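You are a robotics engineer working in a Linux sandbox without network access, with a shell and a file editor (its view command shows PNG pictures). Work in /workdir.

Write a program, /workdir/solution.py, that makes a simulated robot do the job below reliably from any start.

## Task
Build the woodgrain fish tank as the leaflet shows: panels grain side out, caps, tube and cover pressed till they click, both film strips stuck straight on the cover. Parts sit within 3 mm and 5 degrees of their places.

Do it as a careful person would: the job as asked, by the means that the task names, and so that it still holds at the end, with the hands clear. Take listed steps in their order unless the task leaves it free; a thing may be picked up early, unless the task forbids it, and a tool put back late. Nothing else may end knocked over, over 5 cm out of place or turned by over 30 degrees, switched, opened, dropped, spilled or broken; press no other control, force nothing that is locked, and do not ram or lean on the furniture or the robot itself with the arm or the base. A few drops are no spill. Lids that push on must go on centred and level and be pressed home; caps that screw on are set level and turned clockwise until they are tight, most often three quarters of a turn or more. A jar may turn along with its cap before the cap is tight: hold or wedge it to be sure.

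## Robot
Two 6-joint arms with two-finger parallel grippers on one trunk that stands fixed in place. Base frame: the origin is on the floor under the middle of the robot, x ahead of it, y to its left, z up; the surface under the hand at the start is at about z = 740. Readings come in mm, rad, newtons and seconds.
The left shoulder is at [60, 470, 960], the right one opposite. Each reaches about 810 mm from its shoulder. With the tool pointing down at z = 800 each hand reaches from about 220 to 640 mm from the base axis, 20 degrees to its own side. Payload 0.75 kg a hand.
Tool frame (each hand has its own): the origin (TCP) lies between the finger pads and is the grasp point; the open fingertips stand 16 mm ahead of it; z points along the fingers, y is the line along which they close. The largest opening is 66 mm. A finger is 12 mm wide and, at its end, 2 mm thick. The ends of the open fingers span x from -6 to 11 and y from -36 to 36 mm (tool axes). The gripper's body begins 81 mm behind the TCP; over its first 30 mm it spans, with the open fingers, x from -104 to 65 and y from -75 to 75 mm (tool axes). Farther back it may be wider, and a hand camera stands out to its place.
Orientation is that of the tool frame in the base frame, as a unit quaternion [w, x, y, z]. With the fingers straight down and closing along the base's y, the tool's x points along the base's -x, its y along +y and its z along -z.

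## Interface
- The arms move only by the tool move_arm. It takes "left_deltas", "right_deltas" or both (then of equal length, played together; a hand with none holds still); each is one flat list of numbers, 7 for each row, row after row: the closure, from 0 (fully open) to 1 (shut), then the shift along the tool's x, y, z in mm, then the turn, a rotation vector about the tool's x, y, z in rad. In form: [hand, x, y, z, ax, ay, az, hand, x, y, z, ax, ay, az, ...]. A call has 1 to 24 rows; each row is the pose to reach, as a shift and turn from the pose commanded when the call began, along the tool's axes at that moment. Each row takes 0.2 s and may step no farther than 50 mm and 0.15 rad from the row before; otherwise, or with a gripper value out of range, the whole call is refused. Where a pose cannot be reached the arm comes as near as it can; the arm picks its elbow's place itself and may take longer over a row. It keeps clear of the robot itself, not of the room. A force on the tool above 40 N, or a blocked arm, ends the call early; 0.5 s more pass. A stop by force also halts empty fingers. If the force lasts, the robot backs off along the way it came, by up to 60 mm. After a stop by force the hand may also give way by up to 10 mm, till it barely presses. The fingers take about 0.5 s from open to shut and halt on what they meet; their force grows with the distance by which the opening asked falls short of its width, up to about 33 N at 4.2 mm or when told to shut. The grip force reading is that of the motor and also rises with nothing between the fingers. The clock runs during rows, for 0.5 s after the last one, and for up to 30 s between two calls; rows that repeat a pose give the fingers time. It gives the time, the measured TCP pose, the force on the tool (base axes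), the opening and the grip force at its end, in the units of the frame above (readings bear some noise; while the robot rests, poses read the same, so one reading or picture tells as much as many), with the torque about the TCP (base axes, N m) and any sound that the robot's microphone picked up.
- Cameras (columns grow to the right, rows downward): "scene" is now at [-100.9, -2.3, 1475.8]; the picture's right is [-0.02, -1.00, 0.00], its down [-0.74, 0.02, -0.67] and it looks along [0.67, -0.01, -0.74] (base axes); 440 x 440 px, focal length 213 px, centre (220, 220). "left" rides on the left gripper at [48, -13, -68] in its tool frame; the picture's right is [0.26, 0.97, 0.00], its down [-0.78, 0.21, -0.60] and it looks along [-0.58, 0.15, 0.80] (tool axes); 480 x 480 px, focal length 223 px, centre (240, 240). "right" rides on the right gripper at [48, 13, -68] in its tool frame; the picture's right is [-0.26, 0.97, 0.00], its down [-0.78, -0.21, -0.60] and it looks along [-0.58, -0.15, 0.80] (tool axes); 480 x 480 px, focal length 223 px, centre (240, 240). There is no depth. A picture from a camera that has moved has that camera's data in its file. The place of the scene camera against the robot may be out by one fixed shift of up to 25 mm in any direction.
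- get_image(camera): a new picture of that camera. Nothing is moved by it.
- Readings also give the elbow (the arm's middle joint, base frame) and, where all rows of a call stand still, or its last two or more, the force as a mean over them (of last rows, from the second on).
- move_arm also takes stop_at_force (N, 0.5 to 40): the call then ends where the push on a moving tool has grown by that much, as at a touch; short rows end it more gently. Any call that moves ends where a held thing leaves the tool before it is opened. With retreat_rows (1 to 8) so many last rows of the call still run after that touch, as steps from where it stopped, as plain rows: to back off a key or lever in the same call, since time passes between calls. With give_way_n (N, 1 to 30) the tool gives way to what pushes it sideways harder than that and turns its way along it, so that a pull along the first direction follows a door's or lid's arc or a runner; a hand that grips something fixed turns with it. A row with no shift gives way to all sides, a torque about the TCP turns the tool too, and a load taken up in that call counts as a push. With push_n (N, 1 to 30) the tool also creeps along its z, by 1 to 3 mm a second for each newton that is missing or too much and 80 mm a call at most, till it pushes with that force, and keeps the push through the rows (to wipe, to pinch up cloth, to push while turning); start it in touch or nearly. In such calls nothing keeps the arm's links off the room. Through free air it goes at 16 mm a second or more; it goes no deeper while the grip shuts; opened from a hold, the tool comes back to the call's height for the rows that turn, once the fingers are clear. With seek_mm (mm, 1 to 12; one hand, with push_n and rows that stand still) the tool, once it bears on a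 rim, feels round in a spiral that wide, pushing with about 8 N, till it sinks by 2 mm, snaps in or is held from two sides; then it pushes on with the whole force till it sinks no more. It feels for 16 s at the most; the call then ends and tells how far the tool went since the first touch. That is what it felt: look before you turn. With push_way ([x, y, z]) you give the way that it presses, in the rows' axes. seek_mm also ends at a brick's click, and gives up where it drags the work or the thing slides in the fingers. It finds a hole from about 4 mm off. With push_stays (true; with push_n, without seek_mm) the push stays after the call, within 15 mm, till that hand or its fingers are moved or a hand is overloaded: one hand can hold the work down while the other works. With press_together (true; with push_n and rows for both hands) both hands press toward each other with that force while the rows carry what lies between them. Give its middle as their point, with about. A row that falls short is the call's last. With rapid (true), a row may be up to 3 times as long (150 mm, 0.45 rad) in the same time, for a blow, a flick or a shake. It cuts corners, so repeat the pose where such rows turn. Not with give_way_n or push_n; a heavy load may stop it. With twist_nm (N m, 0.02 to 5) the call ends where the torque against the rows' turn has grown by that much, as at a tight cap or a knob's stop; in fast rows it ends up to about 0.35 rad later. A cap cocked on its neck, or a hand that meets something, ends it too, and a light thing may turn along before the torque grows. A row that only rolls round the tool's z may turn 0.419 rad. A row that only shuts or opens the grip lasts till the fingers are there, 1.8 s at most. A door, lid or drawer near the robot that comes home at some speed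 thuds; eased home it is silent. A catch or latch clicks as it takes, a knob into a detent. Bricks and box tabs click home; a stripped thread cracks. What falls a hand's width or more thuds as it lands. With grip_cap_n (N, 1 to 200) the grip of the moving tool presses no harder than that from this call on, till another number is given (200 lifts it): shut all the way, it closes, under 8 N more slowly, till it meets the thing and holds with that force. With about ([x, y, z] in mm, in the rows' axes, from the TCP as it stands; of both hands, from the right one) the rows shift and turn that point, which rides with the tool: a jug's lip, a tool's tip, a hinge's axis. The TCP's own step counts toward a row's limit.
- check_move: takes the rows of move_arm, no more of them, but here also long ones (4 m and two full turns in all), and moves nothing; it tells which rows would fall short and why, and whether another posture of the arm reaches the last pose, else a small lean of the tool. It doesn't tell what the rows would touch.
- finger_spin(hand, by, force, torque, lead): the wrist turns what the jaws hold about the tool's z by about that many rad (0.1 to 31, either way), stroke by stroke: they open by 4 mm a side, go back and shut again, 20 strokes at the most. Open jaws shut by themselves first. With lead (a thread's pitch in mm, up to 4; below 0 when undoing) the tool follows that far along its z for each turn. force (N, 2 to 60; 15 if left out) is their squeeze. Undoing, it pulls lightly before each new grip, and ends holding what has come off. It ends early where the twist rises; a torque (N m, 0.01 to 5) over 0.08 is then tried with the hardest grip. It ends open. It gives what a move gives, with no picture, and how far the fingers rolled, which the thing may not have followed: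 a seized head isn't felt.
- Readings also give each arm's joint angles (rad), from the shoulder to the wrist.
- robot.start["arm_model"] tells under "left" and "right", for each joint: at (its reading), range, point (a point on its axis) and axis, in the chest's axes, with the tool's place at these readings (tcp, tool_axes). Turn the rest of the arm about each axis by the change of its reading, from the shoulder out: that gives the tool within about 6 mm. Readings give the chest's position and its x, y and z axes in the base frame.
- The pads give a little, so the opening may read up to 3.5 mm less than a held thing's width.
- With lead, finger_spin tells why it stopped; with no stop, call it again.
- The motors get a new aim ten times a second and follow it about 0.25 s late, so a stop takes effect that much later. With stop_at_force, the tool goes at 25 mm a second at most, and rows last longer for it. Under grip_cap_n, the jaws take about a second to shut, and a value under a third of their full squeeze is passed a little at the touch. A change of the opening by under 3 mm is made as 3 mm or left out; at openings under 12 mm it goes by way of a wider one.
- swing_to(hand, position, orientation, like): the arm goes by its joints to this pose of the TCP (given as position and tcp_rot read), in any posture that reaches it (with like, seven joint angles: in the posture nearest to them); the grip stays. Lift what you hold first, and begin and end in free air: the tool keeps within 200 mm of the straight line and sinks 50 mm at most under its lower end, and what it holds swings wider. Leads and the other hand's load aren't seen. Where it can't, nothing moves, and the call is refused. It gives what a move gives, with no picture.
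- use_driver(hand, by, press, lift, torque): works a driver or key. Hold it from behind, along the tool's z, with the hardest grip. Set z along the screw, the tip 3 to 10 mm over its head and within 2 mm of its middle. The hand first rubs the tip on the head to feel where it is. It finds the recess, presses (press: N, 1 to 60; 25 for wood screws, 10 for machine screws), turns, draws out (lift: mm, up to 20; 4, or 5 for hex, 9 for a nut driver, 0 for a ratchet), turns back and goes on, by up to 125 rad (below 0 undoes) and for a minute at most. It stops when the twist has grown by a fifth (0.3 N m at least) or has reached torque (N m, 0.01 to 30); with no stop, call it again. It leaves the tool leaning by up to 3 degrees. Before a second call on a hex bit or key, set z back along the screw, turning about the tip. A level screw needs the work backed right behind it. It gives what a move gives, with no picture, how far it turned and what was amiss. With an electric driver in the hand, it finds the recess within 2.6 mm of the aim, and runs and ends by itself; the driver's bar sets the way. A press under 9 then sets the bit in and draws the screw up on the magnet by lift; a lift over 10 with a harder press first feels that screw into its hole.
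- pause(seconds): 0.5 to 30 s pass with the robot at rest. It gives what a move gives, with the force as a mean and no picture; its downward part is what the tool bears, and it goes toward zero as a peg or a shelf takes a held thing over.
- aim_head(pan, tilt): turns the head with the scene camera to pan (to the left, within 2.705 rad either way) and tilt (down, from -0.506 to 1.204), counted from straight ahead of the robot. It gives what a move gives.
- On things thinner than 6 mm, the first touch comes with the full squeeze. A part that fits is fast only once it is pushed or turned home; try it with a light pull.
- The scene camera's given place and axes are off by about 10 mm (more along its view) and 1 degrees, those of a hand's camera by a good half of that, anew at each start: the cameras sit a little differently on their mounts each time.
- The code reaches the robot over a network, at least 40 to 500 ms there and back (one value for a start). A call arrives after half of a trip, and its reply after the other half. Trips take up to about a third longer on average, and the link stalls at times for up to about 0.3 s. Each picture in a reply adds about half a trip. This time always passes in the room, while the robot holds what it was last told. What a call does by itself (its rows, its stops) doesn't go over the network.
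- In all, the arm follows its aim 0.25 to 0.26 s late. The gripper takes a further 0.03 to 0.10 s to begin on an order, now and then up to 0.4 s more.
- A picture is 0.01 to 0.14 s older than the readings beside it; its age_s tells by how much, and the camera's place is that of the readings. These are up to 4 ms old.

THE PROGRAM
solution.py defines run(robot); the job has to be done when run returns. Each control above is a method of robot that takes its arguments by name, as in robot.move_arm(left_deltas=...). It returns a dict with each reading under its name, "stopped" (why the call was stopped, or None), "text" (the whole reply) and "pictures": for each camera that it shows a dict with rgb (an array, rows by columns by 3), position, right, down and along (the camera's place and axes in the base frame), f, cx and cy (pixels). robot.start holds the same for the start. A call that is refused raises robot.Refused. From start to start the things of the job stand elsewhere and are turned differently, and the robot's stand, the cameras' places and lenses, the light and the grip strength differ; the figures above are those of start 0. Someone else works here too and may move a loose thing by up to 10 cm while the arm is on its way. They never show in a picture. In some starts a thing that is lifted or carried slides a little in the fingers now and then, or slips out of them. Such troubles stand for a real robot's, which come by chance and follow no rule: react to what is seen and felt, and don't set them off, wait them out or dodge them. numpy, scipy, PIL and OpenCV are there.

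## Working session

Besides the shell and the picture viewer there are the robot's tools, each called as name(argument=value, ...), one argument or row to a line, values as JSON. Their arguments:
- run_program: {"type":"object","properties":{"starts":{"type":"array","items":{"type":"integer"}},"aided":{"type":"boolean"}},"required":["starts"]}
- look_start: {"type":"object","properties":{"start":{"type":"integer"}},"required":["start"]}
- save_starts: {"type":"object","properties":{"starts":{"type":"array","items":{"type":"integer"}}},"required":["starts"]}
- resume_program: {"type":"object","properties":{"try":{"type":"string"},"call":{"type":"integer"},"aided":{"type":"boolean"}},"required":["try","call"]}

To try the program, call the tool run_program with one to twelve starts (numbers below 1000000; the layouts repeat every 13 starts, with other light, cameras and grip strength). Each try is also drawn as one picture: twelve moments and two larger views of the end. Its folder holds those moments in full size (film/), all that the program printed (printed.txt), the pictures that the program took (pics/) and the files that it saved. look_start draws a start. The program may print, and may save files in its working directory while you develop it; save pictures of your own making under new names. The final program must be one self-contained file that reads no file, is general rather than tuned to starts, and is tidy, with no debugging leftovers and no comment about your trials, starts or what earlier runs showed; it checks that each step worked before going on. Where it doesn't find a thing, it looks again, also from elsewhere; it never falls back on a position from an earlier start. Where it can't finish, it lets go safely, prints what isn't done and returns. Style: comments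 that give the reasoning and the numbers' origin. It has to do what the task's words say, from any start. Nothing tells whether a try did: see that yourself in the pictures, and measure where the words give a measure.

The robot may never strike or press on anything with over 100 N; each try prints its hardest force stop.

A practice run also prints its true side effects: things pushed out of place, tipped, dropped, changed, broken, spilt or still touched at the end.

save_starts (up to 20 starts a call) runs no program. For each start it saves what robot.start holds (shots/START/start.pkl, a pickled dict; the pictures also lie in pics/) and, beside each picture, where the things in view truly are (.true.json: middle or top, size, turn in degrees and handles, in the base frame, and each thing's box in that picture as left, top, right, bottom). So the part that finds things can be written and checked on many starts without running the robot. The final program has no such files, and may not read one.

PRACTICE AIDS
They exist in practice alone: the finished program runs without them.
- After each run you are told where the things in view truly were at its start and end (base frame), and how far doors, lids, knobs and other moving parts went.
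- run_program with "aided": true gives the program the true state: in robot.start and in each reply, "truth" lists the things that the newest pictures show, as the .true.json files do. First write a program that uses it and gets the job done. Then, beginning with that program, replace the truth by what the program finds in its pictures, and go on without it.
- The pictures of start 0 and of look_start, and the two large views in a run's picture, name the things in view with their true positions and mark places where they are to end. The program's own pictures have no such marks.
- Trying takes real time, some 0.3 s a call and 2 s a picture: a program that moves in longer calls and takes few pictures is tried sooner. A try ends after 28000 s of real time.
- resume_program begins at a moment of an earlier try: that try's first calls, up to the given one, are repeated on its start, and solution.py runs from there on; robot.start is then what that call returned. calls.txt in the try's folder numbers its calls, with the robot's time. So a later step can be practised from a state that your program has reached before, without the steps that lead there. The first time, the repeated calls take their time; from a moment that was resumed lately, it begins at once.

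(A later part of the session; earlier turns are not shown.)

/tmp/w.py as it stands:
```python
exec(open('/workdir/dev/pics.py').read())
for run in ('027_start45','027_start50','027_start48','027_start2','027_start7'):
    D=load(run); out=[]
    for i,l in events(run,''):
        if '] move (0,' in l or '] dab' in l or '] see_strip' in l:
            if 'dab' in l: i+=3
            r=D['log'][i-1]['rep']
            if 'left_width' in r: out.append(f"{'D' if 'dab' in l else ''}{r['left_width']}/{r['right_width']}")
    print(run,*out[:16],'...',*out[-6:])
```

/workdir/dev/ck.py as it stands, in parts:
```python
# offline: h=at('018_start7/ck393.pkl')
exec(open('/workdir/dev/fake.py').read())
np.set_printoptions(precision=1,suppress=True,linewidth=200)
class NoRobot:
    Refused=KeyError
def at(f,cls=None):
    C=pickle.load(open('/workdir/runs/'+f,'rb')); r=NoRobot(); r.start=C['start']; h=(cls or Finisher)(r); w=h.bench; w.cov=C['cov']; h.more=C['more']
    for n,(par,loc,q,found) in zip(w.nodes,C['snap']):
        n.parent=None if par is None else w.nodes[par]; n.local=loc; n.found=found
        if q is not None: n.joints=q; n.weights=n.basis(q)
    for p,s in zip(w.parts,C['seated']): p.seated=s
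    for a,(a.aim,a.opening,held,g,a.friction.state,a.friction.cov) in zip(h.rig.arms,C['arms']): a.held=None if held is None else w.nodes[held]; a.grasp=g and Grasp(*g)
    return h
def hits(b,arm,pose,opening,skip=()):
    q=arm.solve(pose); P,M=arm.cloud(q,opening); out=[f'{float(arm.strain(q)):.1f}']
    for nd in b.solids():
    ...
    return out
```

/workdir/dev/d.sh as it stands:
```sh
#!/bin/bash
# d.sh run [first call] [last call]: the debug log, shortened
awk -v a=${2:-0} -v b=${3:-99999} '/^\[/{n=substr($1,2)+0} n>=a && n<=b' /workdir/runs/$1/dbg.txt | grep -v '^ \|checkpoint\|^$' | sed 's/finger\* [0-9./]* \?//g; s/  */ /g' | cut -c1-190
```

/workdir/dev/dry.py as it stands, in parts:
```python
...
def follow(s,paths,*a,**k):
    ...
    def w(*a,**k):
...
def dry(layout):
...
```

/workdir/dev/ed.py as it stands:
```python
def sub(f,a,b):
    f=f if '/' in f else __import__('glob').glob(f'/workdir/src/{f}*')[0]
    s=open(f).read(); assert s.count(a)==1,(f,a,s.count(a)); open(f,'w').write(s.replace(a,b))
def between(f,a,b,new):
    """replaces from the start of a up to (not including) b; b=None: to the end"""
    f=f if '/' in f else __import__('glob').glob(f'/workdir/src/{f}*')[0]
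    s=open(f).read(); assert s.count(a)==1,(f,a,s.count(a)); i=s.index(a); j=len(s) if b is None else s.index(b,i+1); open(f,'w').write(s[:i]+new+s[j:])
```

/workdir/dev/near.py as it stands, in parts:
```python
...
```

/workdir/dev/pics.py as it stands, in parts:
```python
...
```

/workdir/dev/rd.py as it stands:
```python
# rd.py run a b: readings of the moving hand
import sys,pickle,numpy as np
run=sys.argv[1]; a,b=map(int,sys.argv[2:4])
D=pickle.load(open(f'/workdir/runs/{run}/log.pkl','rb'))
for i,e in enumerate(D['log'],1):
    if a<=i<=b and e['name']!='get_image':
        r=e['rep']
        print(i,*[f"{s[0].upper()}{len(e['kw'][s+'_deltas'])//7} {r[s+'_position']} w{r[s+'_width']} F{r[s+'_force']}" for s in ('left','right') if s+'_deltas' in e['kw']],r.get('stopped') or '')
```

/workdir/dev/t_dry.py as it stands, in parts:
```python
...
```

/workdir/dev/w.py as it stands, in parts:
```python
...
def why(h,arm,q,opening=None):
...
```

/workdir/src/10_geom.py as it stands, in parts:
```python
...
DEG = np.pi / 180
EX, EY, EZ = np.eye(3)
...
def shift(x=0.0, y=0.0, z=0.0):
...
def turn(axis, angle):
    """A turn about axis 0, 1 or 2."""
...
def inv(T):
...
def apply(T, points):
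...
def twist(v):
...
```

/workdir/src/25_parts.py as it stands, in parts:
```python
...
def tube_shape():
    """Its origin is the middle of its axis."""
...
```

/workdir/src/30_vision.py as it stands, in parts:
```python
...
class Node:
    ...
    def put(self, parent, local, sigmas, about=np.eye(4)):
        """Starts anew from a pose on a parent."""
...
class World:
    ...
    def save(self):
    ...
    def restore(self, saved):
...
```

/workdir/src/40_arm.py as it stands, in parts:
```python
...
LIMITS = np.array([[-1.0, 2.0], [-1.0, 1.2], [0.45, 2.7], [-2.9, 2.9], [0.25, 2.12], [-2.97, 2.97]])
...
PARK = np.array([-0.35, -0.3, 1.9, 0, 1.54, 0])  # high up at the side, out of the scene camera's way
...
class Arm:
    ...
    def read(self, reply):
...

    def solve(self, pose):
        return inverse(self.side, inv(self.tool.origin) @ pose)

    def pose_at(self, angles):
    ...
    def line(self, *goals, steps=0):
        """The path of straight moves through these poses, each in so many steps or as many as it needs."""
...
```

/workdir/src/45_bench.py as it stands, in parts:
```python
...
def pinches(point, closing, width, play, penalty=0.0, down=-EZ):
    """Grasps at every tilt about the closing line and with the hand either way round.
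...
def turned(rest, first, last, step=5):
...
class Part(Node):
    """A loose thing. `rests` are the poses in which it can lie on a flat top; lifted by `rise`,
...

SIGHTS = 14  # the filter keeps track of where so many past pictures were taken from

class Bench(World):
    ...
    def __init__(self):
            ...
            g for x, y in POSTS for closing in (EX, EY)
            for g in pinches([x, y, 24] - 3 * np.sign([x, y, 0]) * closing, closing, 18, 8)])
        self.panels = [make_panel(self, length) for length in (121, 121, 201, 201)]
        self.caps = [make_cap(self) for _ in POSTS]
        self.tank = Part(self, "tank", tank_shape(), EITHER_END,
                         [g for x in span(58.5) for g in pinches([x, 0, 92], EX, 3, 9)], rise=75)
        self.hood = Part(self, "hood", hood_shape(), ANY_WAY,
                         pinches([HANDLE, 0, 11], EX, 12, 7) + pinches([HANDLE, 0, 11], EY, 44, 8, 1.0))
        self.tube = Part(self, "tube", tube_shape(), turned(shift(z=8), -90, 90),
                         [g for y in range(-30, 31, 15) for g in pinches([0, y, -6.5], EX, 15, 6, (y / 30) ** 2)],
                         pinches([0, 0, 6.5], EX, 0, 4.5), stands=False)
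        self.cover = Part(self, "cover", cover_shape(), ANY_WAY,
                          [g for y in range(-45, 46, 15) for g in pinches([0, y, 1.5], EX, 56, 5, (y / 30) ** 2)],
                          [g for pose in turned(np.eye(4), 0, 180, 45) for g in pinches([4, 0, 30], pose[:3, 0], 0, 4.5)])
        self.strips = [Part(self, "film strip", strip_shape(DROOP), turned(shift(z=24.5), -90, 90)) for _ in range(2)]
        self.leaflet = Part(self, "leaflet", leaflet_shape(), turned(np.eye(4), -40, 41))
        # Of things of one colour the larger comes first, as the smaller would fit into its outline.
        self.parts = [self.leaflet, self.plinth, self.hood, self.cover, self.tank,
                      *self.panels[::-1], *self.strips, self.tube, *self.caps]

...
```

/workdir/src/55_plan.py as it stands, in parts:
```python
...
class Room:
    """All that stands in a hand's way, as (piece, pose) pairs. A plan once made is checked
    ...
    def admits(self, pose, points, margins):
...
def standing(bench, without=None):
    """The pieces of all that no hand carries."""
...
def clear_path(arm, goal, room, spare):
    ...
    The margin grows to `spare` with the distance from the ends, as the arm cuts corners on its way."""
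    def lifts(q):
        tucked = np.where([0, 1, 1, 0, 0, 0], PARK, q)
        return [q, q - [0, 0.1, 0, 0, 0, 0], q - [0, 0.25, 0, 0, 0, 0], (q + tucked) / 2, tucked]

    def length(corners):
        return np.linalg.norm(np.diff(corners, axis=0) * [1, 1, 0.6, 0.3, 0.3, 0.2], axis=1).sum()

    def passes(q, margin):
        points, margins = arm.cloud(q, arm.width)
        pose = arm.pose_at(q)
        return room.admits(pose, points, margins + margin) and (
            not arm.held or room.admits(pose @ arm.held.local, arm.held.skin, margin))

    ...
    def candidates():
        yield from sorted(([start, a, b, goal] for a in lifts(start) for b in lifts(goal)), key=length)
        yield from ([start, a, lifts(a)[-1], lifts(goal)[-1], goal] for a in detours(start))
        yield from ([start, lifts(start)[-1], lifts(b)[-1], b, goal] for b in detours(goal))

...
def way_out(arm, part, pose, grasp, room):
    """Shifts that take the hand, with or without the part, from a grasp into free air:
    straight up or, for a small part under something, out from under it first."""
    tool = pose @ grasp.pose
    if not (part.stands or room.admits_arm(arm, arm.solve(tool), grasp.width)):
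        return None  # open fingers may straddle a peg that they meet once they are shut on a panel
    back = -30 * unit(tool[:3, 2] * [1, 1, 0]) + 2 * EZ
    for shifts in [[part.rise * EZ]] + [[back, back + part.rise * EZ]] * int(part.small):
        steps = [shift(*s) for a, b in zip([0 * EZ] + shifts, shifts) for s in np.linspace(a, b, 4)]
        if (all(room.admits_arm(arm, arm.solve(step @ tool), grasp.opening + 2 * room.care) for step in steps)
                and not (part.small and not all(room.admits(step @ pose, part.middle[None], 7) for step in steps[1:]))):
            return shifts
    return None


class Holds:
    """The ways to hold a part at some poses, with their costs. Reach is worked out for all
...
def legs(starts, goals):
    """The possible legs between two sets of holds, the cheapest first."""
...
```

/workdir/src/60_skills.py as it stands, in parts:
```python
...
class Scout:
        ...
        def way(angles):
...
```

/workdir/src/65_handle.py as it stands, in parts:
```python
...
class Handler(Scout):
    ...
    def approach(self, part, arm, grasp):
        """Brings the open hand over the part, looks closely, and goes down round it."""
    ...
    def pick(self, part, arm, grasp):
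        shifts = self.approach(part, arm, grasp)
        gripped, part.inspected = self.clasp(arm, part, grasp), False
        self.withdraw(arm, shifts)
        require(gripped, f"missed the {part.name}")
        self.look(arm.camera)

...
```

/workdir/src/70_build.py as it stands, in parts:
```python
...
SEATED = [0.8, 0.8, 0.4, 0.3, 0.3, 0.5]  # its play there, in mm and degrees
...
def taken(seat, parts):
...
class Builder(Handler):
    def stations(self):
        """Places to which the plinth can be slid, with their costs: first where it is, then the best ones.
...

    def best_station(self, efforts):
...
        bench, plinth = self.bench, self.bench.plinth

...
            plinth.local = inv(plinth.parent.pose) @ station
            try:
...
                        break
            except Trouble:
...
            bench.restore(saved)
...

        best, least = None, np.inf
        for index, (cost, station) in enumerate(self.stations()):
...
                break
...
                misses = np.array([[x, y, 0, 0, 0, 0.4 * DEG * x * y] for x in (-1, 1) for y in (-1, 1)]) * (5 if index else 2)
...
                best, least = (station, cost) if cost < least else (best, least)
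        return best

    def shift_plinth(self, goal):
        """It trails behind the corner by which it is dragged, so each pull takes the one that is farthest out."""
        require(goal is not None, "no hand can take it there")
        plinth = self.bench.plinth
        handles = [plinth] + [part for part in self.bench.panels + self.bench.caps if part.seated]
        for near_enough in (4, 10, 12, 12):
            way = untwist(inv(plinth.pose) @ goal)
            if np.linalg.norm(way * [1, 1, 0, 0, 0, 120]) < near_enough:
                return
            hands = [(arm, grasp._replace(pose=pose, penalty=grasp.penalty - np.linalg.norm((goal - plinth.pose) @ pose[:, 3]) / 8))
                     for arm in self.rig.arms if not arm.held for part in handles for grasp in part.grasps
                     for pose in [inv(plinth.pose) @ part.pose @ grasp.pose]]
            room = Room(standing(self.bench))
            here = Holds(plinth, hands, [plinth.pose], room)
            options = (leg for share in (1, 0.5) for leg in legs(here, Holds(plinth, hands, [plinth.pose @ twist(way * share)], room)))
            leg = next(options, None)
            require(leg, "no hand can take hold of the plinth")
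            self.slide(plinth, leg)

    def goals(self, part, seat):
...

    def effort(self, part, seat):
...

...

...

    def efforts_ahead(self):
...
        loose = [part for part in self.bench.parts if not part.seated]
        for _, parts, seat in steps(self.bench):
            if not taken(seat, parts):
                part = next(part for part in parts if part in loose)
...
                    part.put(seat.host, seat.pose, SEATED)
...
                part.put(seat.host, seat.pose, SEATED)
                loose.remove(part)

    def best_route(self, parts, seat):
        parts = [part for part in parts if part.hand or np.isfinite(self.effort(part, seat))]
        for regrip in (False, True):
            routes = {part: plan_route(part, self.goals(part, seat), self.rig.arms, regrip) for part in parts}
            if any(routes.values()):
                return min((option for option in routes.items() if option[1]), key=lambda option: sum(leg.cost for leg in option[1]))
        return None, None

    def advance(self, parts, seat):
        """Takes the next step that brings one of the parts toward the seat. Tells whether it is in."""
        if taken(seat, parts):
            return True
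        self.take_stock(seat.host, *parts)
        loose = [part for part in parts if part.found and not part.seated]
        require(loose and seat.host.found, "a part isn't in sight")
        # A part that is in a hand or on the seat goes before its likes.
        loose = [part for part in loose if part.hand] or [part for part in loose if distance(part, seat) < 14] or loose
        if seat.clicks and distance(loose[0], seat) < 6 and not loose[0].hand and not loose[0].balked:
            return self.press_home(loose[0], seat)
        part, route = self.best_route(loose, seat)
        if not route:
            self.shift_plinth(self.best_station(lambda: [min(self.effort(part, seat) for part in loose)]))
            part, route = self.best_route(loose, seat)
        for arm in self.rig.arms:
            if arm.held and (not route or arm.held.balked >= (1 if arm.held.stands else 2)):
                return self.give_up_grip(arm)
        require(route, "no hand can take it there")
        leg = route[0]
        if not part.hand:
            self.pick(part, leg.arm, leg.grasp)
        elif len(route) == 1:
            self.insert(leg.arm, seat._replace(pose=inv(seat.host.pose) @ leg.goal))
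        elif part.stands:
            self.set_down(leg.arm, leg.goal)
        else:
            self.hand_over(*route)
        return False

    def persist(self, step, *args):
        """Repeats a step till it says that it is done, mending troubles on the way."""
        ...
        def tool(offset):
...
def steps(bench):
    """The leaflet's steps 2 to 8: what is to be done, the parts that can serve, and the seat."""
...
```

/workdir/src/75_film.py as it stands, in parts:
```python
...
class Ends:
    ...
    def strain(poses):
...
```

```bash
cd /workdir && cat > /tmp/e.py <<'E'
exec(open('/workdir/dev/ed.py').read())
between('70','    def effort(self, part, poses):','    def best_route','''    def effort(self, part, seat):
        """The cost of the best hold that takes the part to its seat; dearer if it has to be gripped anew on the way."""
        hands, room = [(arm, grasp) for arm in self.rig.arms for grasp in part.grasps], Room(standing(self.bench, part))
        there = Holds(part, hands, self.goals(part, seat), room)
        here = there if part.hand or part.parent is seat.host else Holds(part, hands, [part.pose], room)

        def cost(starts, goals):
            return next((leg.cost / 2 for leg in legs(starts, goals)), np.inf)

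        return min(cost(here, there), 3 + max(cost(here, here), cost(there, there)))

    def efforts_ahead(self):
        """Plays the steps that are left through on the model."""
        loose = [part for part in self.bench.parts if not part.seated]
        for _, parts, seat in steps(self.bench):
            if not taken(seat, parts):
                part = next(part for part in parts if part in loose)
                if len(parts) > 1 or not part.found:  # then it isn't known where the part will come from
                    part.put(seat.host, seat.pose, SEATED)
                yield self.effort(part, seat)
                part.put(seat.host, seat.pose, SEATED)
                loose.remove(part)

''')
sub('70','np.isfinite(self.effort_to_seat(part, seat))]','np.isfinite(self.effort(part, seat))]')
sub('70','min(self.effort_to_seat(part, seat) for','min(self.effort(part, seat) for')
between('70','    def best_station(self, efforts):','    def shift_plinth','''    def best_station(self, efforts):
        """The one, if any, where these efforts are least, even if a slide ends 5 mm and 2 degrees off."""
        bench, plinth = self.bench, self.bench.plinth

        def total_at(station, most):
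            saved, total = bench.save(), 0
            plinth.local = inv(plinth.parent.pose) @ station
            try:
                for total in itertools.accumulate(efforts(), np.hypot):
                    if total >= most:
                        break
            except Trouble:
                total = most
            bench.restore(saved)
            return min(total, most)

        best, least = None, np.inf
        for index, (cost, station) in enumerate(self.stations()):
            if cost + 1.5 >= least:  # the efforts hardly ever come to less
                break
            if total_at(station, least - cost) < least - cost:
                misses = np.array([[x, y, 0, 0, 0, 0.4 * DEG * x * y] for x in (-1, 1) for y in (-1, 1)]) * (5 if index else 2)
                cost += np.mean([total_at(station @ twist(miss), 10) for miss in misses])
                best, least = (station, cost) if cost < least else (best, least)
        return best

''')
E
python3 /tmp/e.py; (timeout 570 python3 dev/t_dry.py 8,1,3,0,2,4 > /tmp/m1.txt 2>&1 &  timeout 570 python3 dev/t_dry.py 6,12,5,7,9,10,11 > /tmp/m2.txt 2>&1; wait); cat /tmp/m1.txt /tmp/m2.txt
```

```text
8 slide (20,-12,0)[20000000002100,90s] panL >ho panL capL Pl16 capR Pr24 capR Pl0 capR Pr8 (20,-12,0)[002100,4s] tanL hooR tubR !limit Pl53 covR Pl38 film OK 107s
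1 slide (20,-13,0)[10000000012100,82s] panL >ho panL capL Pl16 capR Pr24 capR Pl0 capR Pr8 (20,-13,0)[012100,3s] tanL hooR tubR Pl53 covR Pl37 film OK 98s
3 slide (28,-0,-8)[10000000010011,41s] panL >ho panL >ho panL capL Pl24 capR Pr16 capR Pl0 capR Pr0 (28,-0,-8)[010011,3s] tanL hooR tubR Pr53 covR Pr38 film OK 63s
0 slide (30,-15,0)[00000000000000,3s] panL >ho panL capL Pl16 capR Pr8 capR Pl0 capR Pr0 (30,-15,0)[000000,1s] tanL hooR tubR Pr45 covR Pr30 film OK 17s
2 slide (28,-14,0)[00000000000000,6s] panL >ho panL capL Pl8 capR Pr16 capL Pl0 capR Pr0 (28,-14,0)[000000,1s] tanL hooR tubR Pl38 covR Pl30 film OK 20s
4 slide (28,-12,-0)[00000000001100,24s] panL capL Pl8 capR Pr24 capR Pl0 capR Pr8 (28,-12,-0)[001100,2s] tanL hooR tubL Pl30 covR Pl23 film OK 32s
<string>:15: RuntimeWarning: invalid value encountered in arccos
6 slide (29,-27,-4)[10000000030011,67s] panL >ho panL >ho panL capL Pl24 capR Pr16 capR Pl8 capR Prnan (29,-27,-4)[030011,4s] tanL hooR >set hooR tubR Pr53 covR Pr38 film OK 90s
12 slide (29,-26,-4)[10000000000011,64s] panL >ho panL >ho panL capL Pl24 capR Pr16 capR Pl8 capR Pr0 (29,-26,-4)[000011,1s] tanL hooR tubR Pr53 covR Pr38 film OK 82s
5 slide (33,-16,-0)[00000000001100,33s] panL capL Pl8 capR Pr24 capR Pl0 capR >set capR Pr8 (33,-16,-0)[001100,2s] tanL hooR tubL Pl30 covR Pl22 film OK 110s
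7 slide (28,-13,0)[00000000000000,3s] panL >ho panL capL Pl8 capR Pr16 capR Pl0 capR Pr0 (28,-13,0)[000000,1s] tanL hooR tubR Pl38 covR Pl30 film OK 17s
9 slide (30,-16,0)[00000000000000,6s] panL >ho panL capL Pl8 capR Pr16 capR Pl0 capR Pr0 (30,-16,0)[000000,1s] tanL hooR tubR Pl38 covR Pl30 film OK 20s
10 slide (28,-14,0)[00000000000000,6s] panL >ho panL capL Pl8 capR Pr16 capR Pl0 capR Pr0 (28,-14,0)[000000,1s] tanL hooR tubR Pl38 covR Pl30 film OK 21s
11 slide (28,-14,0)[00000000030000,57s] panL >ho panL capL Pl8 capR Pr16 capR Pl0 capR Pr0 (28,-14,0)[030000,2s] tanL hooR >set hooR tubR Pl38 covR Pl30 film OK 73s
```

```bash
cd /workdir && cat > /tmp/e.py <<'E'
exec(open('/workdir/dev/ed.py').read())
sub('55','''        return [q, q - [0, 0.1, 0, 0, 0, 0], q - [0, 0.25, 0, 0, 0, 0], (q + tucked) / 2, tucked]
''','''        # A load is rather lifted just enough, and not toward the table's edge: it might slip out.
        straight = [arm.solve(shift(-z / 4, 0, z) @ arm.pose_at(q)) for z in (70, 140)] if arm.held else []
        return [q, *straight, q - [0, 0.1, 0, 0, 0, 0], q - [0, 0.25, 0, 0, 0, 0], (q + tucked) / 2, tucked]
''')
sub('55','''        return room.admits(pose, points, margins + margin) and (
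''','''        return room.admits(pose, points, margins + margin) and (
''')
sub('55','''        yield from sorted(([start, a, b, goal] for a in lifts(start) for b in lifts(goal)), key=length)
''','''        yield from sorted(([start, a, b, goal] for a in lifts(start) for b in lifts(goal)), key=length)
''')
sub('55','''        straight = [arm.solve(shift(-z / 4, 0, z) @ arm.pose_at(q)) for z in (70, 140)] if arm.held else []
''','''        straight = arm.solve(np.array([shift(-z / 4, 0, z) for z in (70, 140)]) @ arm.pose_at(q))
        straight = straight[np.isfinite(arm.strain(straight))] if arm.held else []
''')
E
python3 /tmp/e.py
cat > dev/t_path.py <<'E'
exec(open('/workdir/dev/dry.py').read())
Handler.watch=lambda s,a,*x: None
_cp=clear_path
def clear_path(arm,goal,room,spare):
    p=_cp(arm,goal,room,spare)
    if p and arm.held:
        X=np.array([apply(arm.pose_at(q)@arm.held.local,arm.held.middle) for q in p])
        OUT.append(f"{arm.held.name.split()[-1][:3]}:{X[:,0].min():.0f}/{X[:,2].max():.0f}/{len(p)}")
    return p
ST={8:(20,-12,0),1:(20,-13,0),3:(28,0,-8),6:(29,-27,-4),12:(29,-27,-4)}
for s in map(int,sys.argv[1].split(',')):
    h=dry(s); b=h.bench; OUT=[]; x,y,a=ST.get(s,(28,-14,0)); b.plinth.local=shift(x,y)@turn(2,a*DEG)
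    try:
        for name,parts,seat in steps(b): h.persist(h.advance,parts,seat)
    except Trouble: OUT.append('FAIL')
    print(s,*OUT,flush=True)
E
(timeout 570 python3 dev/t_path.py 8,1,3,0,2,4 > /tmp/m1.txt 2>&1 &  timeout 570 python3 dev/t_path.py 6,12,5,7,9,11 > /tmp/m2.txt 2>&1; wait); cat /tmp/m1.txt /tmp/m2.txt
```

```text
8 pan:346/1049/112 pan:448/909/26 pan:363/1039/90 pan:381/969/110 pan:373/978/47 cap:417/871/29 cap:386/856/46 cap:448/864/38 cap:447/868/48 tan:515/955/25 hoo:515/952/33 tub:391/1104/53 cov:472/1008/40
1 pan:413/1007/103 pan:443/909/26 pan:368/964/68 pan:367/963/100 pan:364/978/47 cap:368/865/118 cap:423/852/39 cap:442/854/39 cap:445/867/26 tan:511/955/25 hoo:505/1095/89 tub:392/1104/51 cov:479/1109/45
3 pan:380/970/76 pan:393/964/18 pan:456/909/26 pan:368/964/68 pan:365/963/96 pan:371/978/54 cap:386/854/115 cap:564/863/18 cap:471/863/31 cap:441/852/13 tan:523/957/23 hoo:523/993/36 tub:396/1100/46 cov:472/1005/38
0 pan:310/1039/113 pan:406/909/28 pan:339/1025/61 pan:371/962/88 pan:323/977/47 cap:321/911/49 cap:348/911/57 cap:378/852/47 cap:405/861/45 tan:473/955/25 hoo:465/1085/83 tub:343/1051/41 cov:366/1094/97
2 pan:398/934/88 pan:406/909/26 pan:331/1040/97 pan:380/969/108 pan:323/978/47 cap:370/910/56 cap:369/911/44 cap:361/866/41 cap:405/855/19 tan:473/952/25 hoo:473/943/29 tub:342/1067/45 cov:422/1005/39
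4 pan:377/914/83 pan:405/909/26 pan:368/999/126 pan:322/990/49 cap:338/858/117 cap:436/859/33 cap:406/865/32 cap:405/871/28 tan:473/947/24 hoo:473/999/36 tub:336/994/36 cov:422/943/41
6 pan:380/970/76 pan:393/964/19 pan:378/990/34 pan:361/1040/94 pan:381/969/107 pan:371/978/51 cap:328/873/32 cap:496/857/41 cap:464/860/51 cap:449/866/22 tan:524/957/26 hoo:615/866/40 hoo:524/994/43 tub:391/1099/47 cov:472/1003/36
<string>:15: RuntimeWarning: invalid value encountered in arccos
12 pan:380/970/76 pan:393/964/19 pan:378/990/34 pan:361/1040/94 pan:381/969/107 pan:371/978/51 cap:394/873/25 cap:401/911/45 cap:332/918/50 cap:449/868/20 tan:524/957/26 hoo:524/965/51 tub:391/1099/47 cov:472/1003/36
5 pan:377/914/83 pan:405/909/26 pan:368/999/126 pan:322/990/49 cap:324/865/36 cap:540/852/8 cap:406/871/26 cap:325/859/96 cap:308/907/97 tan:473/947/24 hoo:463/1102/74 tub:336/994/36 cov:422/943/41
7 pan:398/934/88 pan:406/909/26 pan:331/1040/97 pan:380/969/108 pan:323/978/47 cap:260/873/55 cap:480/852/32 cap:406/860/40 cap:406/862/40 tan:473/952/25 hoo:473/944/34 tub:342/1067/45 cov:422/1005/39
9 pan:394/1000/103 pan:403/909/26 pan:350/1040/98 pan:380/969/108 pan:321/982/47 cap:288/870/46 cap:388/852/48 cap:404/866/33 cap:404/855/22 tan:471/952/25 hoo:471/942/29 tub:340/1064/45 cov:420/1004/38
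11 pan:398/934/88 pan:406/909/26 pan:331/1040/97 pan:380/969/108 pan:323/978/47 cap:358/865/32 cap:425/854/35 cap:406/862/38 cap:406/867/38 tan:473/952/25 hoo:565/868/47 hoo:473/994/35 tub:342/1067/45 cov:454/1105/95
```

```bash
cd /workdir && cat > /tmp/e.py <<'E'
exec(open('/workdir/dev/ed.py').read())
between('55','    def lifts(q):','    def length','''    def lifts(q):
        tucked = np.where([0, 1, 1, 0, 0, 0], PARK, q)
        # A load might slip out, so it is rather lifted just enough, and not toward the table's edge.
        straight = [arm.eased(arm.solve(shift(-z / 5, 0, z) @ arm.pose_at(q))) for z in (25, 80, 140) if arm.held]
        return [q, *straight, q - [0, 0.1, 0, 0, 0, 0], q - [0, 0.25, 0, 0, 0, 0], (q + tucked) / 2, tucked]

''')
sub('40','''    def solve(self, pose):''','''    def eased(self, angles):
        return np.clip(angles, *(LIMITS + [0.05, -0.05]).T + self.tool.local[:6])

    def solve(self, pose):''')
E
python3 /tmp/e.py; grep -n "def inverse" -A26 src/10_geom.py
(timeout 570 python3 dev/t_path.py 8,1,3,0,2,4 > /tmp/m1.txt 2>&1 &  timeout 570 python3 dev/t_path.py 6,12,5,7,9,11 > /tmp/m2.txt 2>&1; wait); cat /tmp/m1.txt /tmp/m2.txt | sed 's/cap:[^ ]* //g'
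```

```text
119:def inverse(side, T):
120-    """Joint angles (elbow up, wrist bent down) for one pose or a stack of poses.
121-
122-    A pose out of reach gives the stretched arm, which no joint limit used here admits."""
123-    s = SIDE[side]
124-    w = T[..., :3, 3] - HAND * T[..., :3, 2] - shoulder(side)
125-    heading = np.arctan2(w[..., 1], w[..., 0])
126-    upper, crook = np.linalg.norm(UPPER_ARM), np.arctan2(UPPER_ARM[0], UPPER_ARM[2])
127-    bend = np.arccos(np.clip(((w * w).sum(-1) - upper ** 2 - FOREARM ** 2) / (2 * upper * FOREARM), -1, 1))
128-    lean = (np.arctan2(np.hypot(w[..., 0], w[..., 1]), w[..., 2])
129-            - np.arctan2(FOREARM * np.sin(bend), upper + FOREARM * np.cos(bend)))
130-    ch, sh, cp, sp = np.cos(heading), np.sin(heading), np.cos(lean + bend), np.sin(lean + bend)
131-    fore = np.stack([np.stack(axis, -1) for axis in
132-                     ((ch * cp, sh * cp, -sp), (-sh, ch, 0 * ch), (ch * sp, sh * sp, cp))], -2)
133-    M = fore @ T[..., :3, :3]
134-    return np.stack([-s * heading, lean - crook, bend + crook, -s * np.arctan2(M[..., 1, 2], M[..., 0, 2]),
135-                     np.arccos(np.clip(M[..., 2, 2], -1, 1)), -s * np.arctan2(M[..., 2, 1], -M[..., 2, 0])], -1)
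136-
137-
138-def read_joints(side, reply):
139-    """The joint readings come in steps of 0.1 degrees (1 mm at the tool); the TCP
140-    reading is ten times finer, so both are fitted together."""
141-    q = np.array(reply[side + "_joint angles"], float)[[0, 1, 3, 4, 5, 6]]
142-    tool, J = forward(side, q), jacobian(side, q)
143-    read = Rotation.from_quat(np.roll(reply[side + "_tcp_rot"], -1))
144-    turned = (read * Rotation.from_matrix(tool[:3, :3]).inv()).as_rotvec()
145-    mm, rad = 0.05, 0.0006
8 pan:347/1049/112 pan:433/918/28 pan:375/994/90 pan:381/969/110 pan:373/977/47 tan:512/917/22 hoo:515/952/33 tub:380/1104/53 cov:472/966/38
1 pan:413/1007/103 pan:443/897/27 pan:364/988/67 pan:367/963/100 pan:364/977/47 tan:508/917/22 hoo:505/1095/89 tub:381/1103/51 cov:479/1109/45
3 pan:380/970/74 pan:393/964/18 pan:442/918/31 pan:368/964/65 pan:365/963/96 pan:371/978/54 tan:520/917/21 hoo:520/957/34 tub:396/1100/46 cov:472/1005/38
0 pan:310/1039/113 pan:406/919/28 pan:342/964/58 pan:369/961/86 pan:322/992/48 tan:470/917/22 hoo:473/994/82 tub:343/1051/41 cov:374/1094/97
2 pan:380/1001/92 pan:392/918/29 pan:336/1048/98 pan:380/969/108 pan:314/978/49 tan:470/917/22 hoo:473/994/31 tub:342/1067/45 cov:422/1005/39
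4 pan:380/920/83 pan:391/918/28 pan:368/999/126 pan:322/990/49 tan:470/917/22 hoo:473/999/36 tub:336/994/36 cov:422/943/41
6 pan:380/970/74 pan:393/964/19 pan:457/923/34 pan:363/1048/94 pan:381/969/107 pan:371/978/51 tan:524/909/23 hoo:615/866/40 hoo:524/994/43 tub:381/1100/47 cov:472/1003/36
<string>:15: RuntimeWarning: invalid value encountered in arccos
12 pan:380/970/74 pan:393/964/19 pan:457/923/34 pan:363/1048/94 pan:381/969/107 pan:371/978/51 tan:524/909/23 hoo:524/965/51 tub:381/1100/47 cov:472/1003/36
5 pan:380/920/83 pan:391/918/28 pan:368/999/126 pan:322/990/49 tan:470/917/22 hoo:463/1102/70 tub:336/994/36 cov:422/943/41
7 pan:380/1001/92 pan:392/918/29 pan:336/1048/98 pan:380/969/108 pan:314/978/49 tan:470/917/22 hoo:473/994/36 tub:342/1067/45 cov:422/1005/39
9 pan:394/1000/103 pan:389/918/29 pan:334/1048/98 pan:380/969/108 pan:321/982/47 tan:468/917/22 hoo:471/942/29 tub:340/1064/45 cov:420/1004/38
11 pan:380/1001/92 pan:392/918/29 pan:336/1048/98 pan:380/969/108 pan:314/978/49 tan:470/917/22 hoo:565/832/45 hoo:473/995/35 tub:342/1067/45 cov:454/1105/95
```

```bash
cd /workdir && cat > /tmp/c.py <<'E'
exec(open('/workdir/dev/dry.py').read())
exec('def why'+open('/workdir/dev/w.py').read().split('def why')[1])
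Handler.watch=lambda s,a,*x: None
_cp=clear_path
np.set_printoptions(precision=2)
def clear_path(arm,goal,room,spare):
    p=_cp(arm,goal,room,spare)
    if p and arm.held and arm.held.name in('cover','hood'):
        X=lambda q:apply(arm.pose_at(q)@arm.held.local,arm.held.middle).round()
        s=arm.tool.angles; print(arm.held.name,s,X(s),goal,X(goal))
        L=lambda q:[arm.eased(arm.solve(shift(-z / 5, 0, z) @ arm.pose_at(q))) for z in (25, 80, 140)]
        for q in L(s)+L(goal): print('  ',q,X(q))
        a,b=L(s)[2],L(goal)[0]
        for t in (0,.2,.4,.6,.8,1): q=a+(b-a)*t; print('    ',X(q),why(h,arm,q)[:1])
    return p
for s in (2,):
    h=dry(s); b=h.bench; x,y,a=(28,-14,0); b.plinth.local=shift(x,y)@turn(2,a*DEG)
    for name,parts,seat in steps(b): h.persist(h.advance,parts,seat)
E
python3 /tmp/c.py
```

```text
hood [ 0.25  0.61  1.58  0.66  0.92 -1.72] [ 540. -250.  810.] [ 0.81  0.79  0.81  0.38  1.17 -0.85] [473.  36. 932.]
   [ 0.25  0.55  1.59  0.63  0.95 -1.68] [ 535. -250.  835.]
   [ 0.26  0.43  1.59  0.59  1.05 -1.59] [ 524. -250.  890.]
   [ 0.27  0.32  1.55  0.55  1.17 -1.5 ] [ 512. -250.  950.]
   [ 0.82  0.77  0.77  0.37  1.23 -0.81] [468.  36. 958.]
   [ 0.83  0.77  0.59  0.35  1.39 -0.73] [ 457.   36. 1013.]
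   [ 0.85  0.87  0.5   0.34  1.66 -0.62] [422.  10. 963.]
     [ 512. -250.  950.] [(85.2, 'tank', 'held')]
     [ 522. -196.  953.] [(59.1, 'tank', 'held')]
     [ 524. -139.  955.] [(61.0, 'tank', 'held')]
     [515. -80. 957.] [(62.5, 'tank', 'held')]
     [497. -21. 958.] [(63.8, 'tank', 'held')]
     [468.  36. 958.] [(65.0, 'tank', 'held')]
cover [0.16 0.48 2.06 1.15 0.87 0.83] [ 417. -250.  809.] [0.66 0.83 0.85 0.71 1.04 1.99] [503.  36. 941.]
   [0.16 0.4  2.08 1.11 0.89 0.9 ] [ 412. -250.  834.]
   [0.17 0.23 2.09 1.01 0.96 1.06] [ 401. -250.  889.]
   [0.17 0.07 2.07 0.92 1.06 1.24] [ 389. -250.  949.]
   [0.66 0.8  0.82 0.68 1.08 2.04] [498.  36. 966.]
   [0.68 0.76 0.72 0.64 1.18 2.15] [ 487.   36. 1021.]
   [0.69 0.78 0.5  0.59 1.36 2.3 ] [ 474.   35. 1071.]
     [ 389. -250.  949.] [(91.0, 'tank', 'held')]
     [ 435. -205.  958.] [(56.3, 'hood', 'held')]
     [ 470. -151.  964.] [(43.3, 'hood', 'held')]
     [494. -91. 967.] [(46.7, 'hood', 'held')]
     [503. -28. 967.] [(49.2, 'hood', 'held')]
     [498.  36. 966.] [(48.0, 'hood', 'held')]
```

```bash
cd /workdir && cat > /tmp/e.py <<'E'
exec(open('/workdir/dev/ed.py').read())
between('55','    def lifts(q):','    def passes','''    def lifts(q):
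        tucked = np.where([0, 1, 1, 0, 0, 0], PARK, q)
        straight = [arm.eased(arm.solve(shift(-z / 5, 0, z) @ arm.pose_at(q))) for z in (25, 80, 140) if arm.held]
        return [q, *straight, q - [0, 0.1, 0, 0, 0, 0], q - [0, 0.25, 0, 0, 0, 0], (q + tucked) / 2, tucked]

    def length(corners):
        """A load is also kept low, as it would tumble if it slipped out high up."""
        top = max(arm.pose_at(q)[2, 3] for q in corners) if arm.held else 0
        return np.linalg.norm(np.diff(corners, axis=0) * [1, 1, 0.6, 0.3, 0.3, 0.2], axis=1).sum() + top / 150

''')
E
python3 /tmp/e.py
(timeout 570 python3 dev/t_path.py 8,1,3,0,2,4 > /tmp/m1.txt 2>&1 &  timeout 570 python3 dev/t_path.py 6,5,11 > /tmp/m2.txt 2>&1; wait); cat /tmp/m1.txt /tmp/m2.txt | sed 's/cap:[^ ]* //g'; bash dev/d.sh 033_start73 484 532 | grep -v "finger" | cut -c1-150 | head -50
```

```text
8 pan:347/1049/112 pan:433/918/28 pan:373/978/93 pan:381/969/110 pan:354/919/47 tan:515/909/22 hoo:515/952/33 tub:391/953/46 cov:472/966/38
1 pan:413/1007/103 pan:443/897/27 pan:368/964/69 pan:367/963/100 pan:345/919/47 tan:511/909/22 hoo:511/1013/87 tub:392/962/46 cov:444/949/40
3 pan:380/970/74 pan:393/964/18 pan:442/918/31 pan:368/964/65 pan:365/963/96 pan:371/929/54 tan:523/909/20 hoo:520/957/34 tub:391/962/43 cov:441/966/36
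0 pan:310/1039/113 pan:406/919/28 pan:342/964/58 pan:369/961/86 pan:304/919/47 tan:473/909/22 hoo:469/957/84 tub:341/939/41 cov:384/1057/94
2 pan:398/934/88 pan:392/918/29 pan:314/978/102 pan:380/969/108 pan:303/919/48 tan:473/909/22 hoo:473/943/29 tub:341/939/44 cov:390/956/38
4 pan:380/920/83 pan:391/918/28 pan:368/999/126 pan:303/919/48 tan:473/909/22 hoo:473/952/35 tub:309/953/34 cov:422/943/41
6 pan:380/970/74 pan:393/964/19 pan:400/885/41 pan:360/970/98 pan:381/969/107 pan:371/929/50 tan:524/909/23 hoo:610/834/39 hoo:521/957/42 tub:391/962/42 cov:442/949/33
5 pan:380/920/83 pan:391/918/28 pan:368/999/126 pan:303/919/48 tan:473/909/22 hoo:473/999/63 tub:309/953/34 cov:422/943/41
11 pan:398/934/88 pan:392/918/29 pan:314/978/102 pan:380/969/108 pan:303/919/48 tan:473/909/22 hoo:565/832/45 hoo:473/943/34 tub:341/939/44 cov:454/1105/95
[484] clasp True width 14.4 off [-0.3 0. 1.1 0. -0.1 0. ] 
[486] look r 0.90/426 tube* 0.66/120
[486] plan_route tube right 2.2 at [ -0. -22. 10.] dir [-0. 0.7 -0.7] to [538. 27. 893.] 
[486] insert right
[489] look r 0.99/446 tube* 1.00/27
[491] look l 0.87/382 tube* 1.00/22
[493] look r 0.99/470 tube* 1.00/12
[494] look l 0.89/368 tube* 1.00/18
[497] look l 0.88/368 tube* 1.00/20
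[497] height 17.0 at [ 1.8 2.1 15.4 1.3 -0.5 -0.2] +-2.2 
[499] look r 0.99/458 tube* 1.00/26
[500] look l 0.89/374 tube* 1.00/20
[504] look l 0.87/335 tube* 1.00/2
[504] height 17.6 at [ 2.8 2.2 17.1 0.3 -0.9 -0.1] +-2.6 
[506] look r 0.99/473 tube* 1.00/18
[507] look l 0.81/371 board 0.64/102 tube* 0.69/16
[511] look l 0.90/358 tube* 0.95/20
[511] height 22.5 at [ 5.8 2.7 22.1 -0.3 -1.2 -0.5] +-2.6 
[511] TROUBLE the tube won't go home
[512] plan_route tube right 3.7 at [ -0. -22. 8.] dir [-0. 0.7 -0.7] to [540. 29. 893.] 
[512] insert right
[514] look r 1.00/409 tube* 0.97/36
[516] look l 0.89/326 tube* 0.80/10
[518] look r 1.00/433 tube* 1.00/19
[519] look l 0.91/313 tube* 1.00/14
[522] look l 0.91/329 tube* 1.00/13
[522] height 11.6 at [ 1.4 0.9 11.4 0.1 -0.3 -0.3] +-4.2 
[524] push 3 tip [540.6 13.8 894.1] force [ 5.3 3.3 11.9] 
[525] push 8 tip [540.5 13.7 894. ] force [-5.5 -1.9 8.4] 
[526] push 12 tip [540.7 13.7 894. ] force [ 0.2 -1.3 14.6] 
[527] push 16 tip [540.6 13.7 893.9] force [ 9.2 5.5 18.8] 
[528] >> None | heard: snap
[528] push 20 tip [540.4 13.5 893.8] force [ 9.5 9. 21.2] 2s
[529] push 0.15 tip [540.1 13.6 894.7] force [-6. -3.8 -1.3] 2s
[532] look l 0.89/320
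[532] SEATED [ 0.5 0. 0.1 0. 0. -0. ]
[532] ===== 13 advance cover clock None
[532] plan_route cover right 1.9 at [ 0. -21. 17.] dir [ 0. 0.7 -0.7] to [535. 29. 882.] 
[532] pick cover right
```

```bash
cd /workdir && cat > /tmp/e.py <<'E'
exec(open('/workdir/dev/ed.py').read())
sub('65','''        shifts = self.approach(part, arm, grasp)
        gripped, part.inspected''','''        shifts = self.approach(part, arm, grasp)
        if part is self.bench.cover:  # its front is only 8 mm high, so the fingertips go right down on the board
            self.rig.follow({arm: arm.line(shift(z=-3.5) @ part.pose @ grasp.pose)}, 15, free=False)
        gripped, part.inspected''')
sub('55','''zip([0 * EZ] + shifts, shifts)''','''zip([1.5 * EZ * bool(part.hand)] + shifts, shifts)''')
between('45','''        self.tube = Part(self, "tube"''','''        self.cover = Part''','''        self.tube = make_tube(self)
''')
sub('45','''SIGHTS = 14''','''def make_tube(world):
    # Its seat is at the end of the arms' reach, so the hand may also lean round it toward the robot.
    grasps = [g for lean in (0, 15) for closing, _, up in [turn(1, -lean * DEG)[:3, :3].T] for y in range(-30, 31, 15)
              for g in pinches(y * EY - (6.5 - lean / 15) * up, closing, 15, 6, (y / 30) ** 2 + lean / 40, -up)]
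    return Part(world, "tube", tube_shape(), turned(shift(z=8), -90, 90), grasps, pinches([0, 0, 6.5], EX, 0, 4.5), stands=False)


SIGHTS = 14''')
E
python3 /tmp/e.py; (timeout 570 python3 dev/t_dry.py 8,4 > /tmp/m1.txt 2>&1 &  timeout 570 python3 dev/t_dry.py 1,3 > /tmp/m2.txt 2>&1; wait); cat /tmp/m1.txt /tmp/m2.txt; bash dev/d.sh 033_start73 62 92 | grep -v "finger" | cut -c1-150 | head -30;  bash dev/d.sh 033_start73 178 208 | grep -v "finger" | cut -c1-150 | head -30
```

```text
8 slide (20,-25,4)[10000000001200,83s] panL >ho panL capL Pl16 capR Pr24 capR Pl0 capR Pr0 (20,-25,4)[001200,2s] tanL hooR tubR !limit Pl53 covR >set covR Pl38 film OK 109s
4 slide (28,-25,-0)[00000000001000,22s] panL capL Pl8 capR Pr24 capR Pl0 capR Pr8 (28,-25,-0)[001000,1s] tanL hooR tubR Pl30 covR >set covR Pl22 film OK 42s
1 slide (20,-13,0)[10000000011100,70s] panL >ho panL capL Pl16 capR Pr24 capR Pl0 capR Pr8 (20,-13,0)[011100,2s] tanL hooR tubR Pl53 covR >set covR Pl37 film OK 95s
3 slide (28,-0,-8)[10000000010011,43s] panL >ho panL >ho panL capL Pl24 capR Pr16 capR Pl0 capR Pr0 slide (35,-15,0)[000000,3s] tanL hooR tubR Pr60 covR >set covR Pr38 film OK 73s
[63] clasp True width 2.9 off [-0.4 0. -0.5 0. -0.1 0. ] 
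[65] look l 0.73/441 tank 0.00/10 long panel* 0.73/77
[65] plan_route long panel left 2.0 at [ 0. -49. 35.] dir [ 0. 0.5 -0.9] to [573. 30. 756.] 
[65] insert left
[69] look l 0.85/375 long panel* 0.67/57
[71] look r 0.92/455 long panel 0.52/29 long panel* 0.95/97
[73] look l 0.80/388 long panel* 0.48/79
[74] look r 0.93/460 long panel 0.53/30 long panel* 1.00/94
[77] look r 0.91/395 long panel 0.55/31 long panel* 0.98/52
[77] height 40.9 at [-4.7 2.2 40.3 -0.3 1.3 -0. ] +-1.2 
[79] look l 0.83/332 long panel* 0.64/55
[80] look r 0.93/440 long panel 0.52/29 long panel* 0.99/86
[83] look r 0.92/459 long panel 0.41/29 long panel* 0.98/85
[83] height 42.3 at [-3.3 -0.7 36.9 -3. 0.8 -0.5] +-1.1 
[85] look l 0.89/462 long panel* 0.83/99 tube 0.50/10
[86] look r 0.92/449 long panel 0.43/28 long panel* 0.99/95
[89] look r 0.91/455 long panel 0.43/28 long panel* 0.95/86
[89] height 41.9 at [-4.6 -1.3 34.9 -4. 1.4 -0.8] +-1.1 
[89] TROUBLE the long panel won't go home
[91] plan_route long panel left 3.1 at [ -0. -49. 34.] dir [ 0. 0.6 -0.8] to [574. 30. 757.] 
[91] insert left
[179] look l 0.91/322
[182] clasp True width 2.9 off [0.1 0. 0.1 0. 0.1 0. ] 2s
[184] look l 0.70/281 short panel* 0.95/57 short panel(LOST) 0.00/71
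[184] search
[186] look s 0.93/203 short panel* 0.00/0
[188] look r 0.99/814 short panel* 0.00/0
[190] look r 0.99/697 short panel* 0.00/0
[191] find short panel True [-130. 280. 8. 1. -10. -1.] 
[191] plan_route short panel 
[191] plan_route short panel left 0.3 at [ 0. -35. 36.] dir [ 0. 0.6 -0.8] to [380. -80. 950.] + right 0.9 at [ 0. 20. 36.] dir [ 0. -0.5 -0.9] to [50
[191] hand_over
[195] look r 0.83/906 short panel* 0.67/135 film strip 0.62/16
[200] clasp True width 2.9 off [-0.2 0. -0.4 0. -0. 0. ] 
[203] plan_route short panel right 0.2 at [ 0. 19. 36.] dir [ 0. -0.5 -0.9] to [506. -78. 757.] 
[203] insert right
[207] look r 0.93/593 short panel* 0.85/212
```

```bash
cd /workdir && cat > /tmp/e.py <<'E'
exec(open('/workdir/dev/ed.py').read())
sub('65','shift(z=-3.5) @ part.pose','shift(z=-3) @ part.pose')
sub('55','1.5 * EZ * bool(part.hand)','2 * EZ * bool(part.hand)')
E
python3 /tmp/e.py; python3 dev/rd.py 033_start73 70 100; python3 dev/ov.py 033_start73 3 400 74:held:110 77:held:110 80:held:110 83:held:110 86:held:110 89:held:110; cat dev/rel.py | head -20
```

```text
70 R15 [490.3, -52.1, 939.9] w65.8 F[-2.0, -0.9, -0.9] 
72 L8 [579.2, 77.4, 849.6] w2.9 F[2.9, -1.7, -0.6] 
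75 L24 [582.6, 73.3, 833.9] w2.9 F[9.3, -5.2, 2.0] 
76 L5 [582.8, 73.4, 833.7] w2.9 F[-3.2, 2.9, 3.4] 
78 L8 [579.1, 78.3, 845.8] w2.9 F[-5.9, 3.1, -1.3] 
81 L24 [582.8, 74.3, 832.3] w2.9 F[9.1, -4.3, 2.3] 
82 L4 [582.8, 74.5, 832.1] w2.9 F[-5.1, 3.9, 2.5] 
84 L5 [579.6, 75.9, 855.1] w2.9 F[-6.9, 3.6, -0.7] 
87 L24 [584.4, 74.7, 830.4] w2.9 F[7.4, -2.7, 1.1] 
88 L2 [584.5, 74.7, 830.1] w2.9 F[4.3, -1.4, 2.6] 
90 L9 [585.5, 75.8, 880.1] w2.9 F[-3.3, 2.0, -2.5] 
91 R16 [333.3, -445.7, 1058.8] w65.8 F[1.3, 1.0, -0.5] 
92 L6 [582.0, 76.6, 846.2] w2.9 F[4.2, -2.0, -1.6] 
94 R16 [545.0, -29.9, 910.1] w65.8 F[-5.2, -3.0, -0.9] 
96 L8 [580.0, 78.4, 844.8] w2.9 F[3.1, -1.3, -0.1] 
99 L20 [581.1, 75.3, 829.3] w2.9 F[-2.0, 1.9, 2.4] 
# rel.py run a b: errors of the held part and of the plinth at each picture
exec(open('/workdir/dev/pics.py').read())
R=Run(sys.argv[1]); b=R.b
for i in R.pics:
    if not int(sys.argv[2])<=i<=int(sys.argv[3]): continue
    out=[]
    for w in ('before','after'):
        v=R.at(i,w)
        for p in [p for p in b.parts if p.hand]+[b.plinth]:
            t=R.true(p)
            if t: out.append(f"{p.name[:4]} {apply(p.pose,p.middle)-t['centre']} {(np.degrees(yaw_of(p.pose))-t['yaw']+45)%90-45:.1f}")
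        out.append('|')
    print(i,v.camera.name[0],*out)
```

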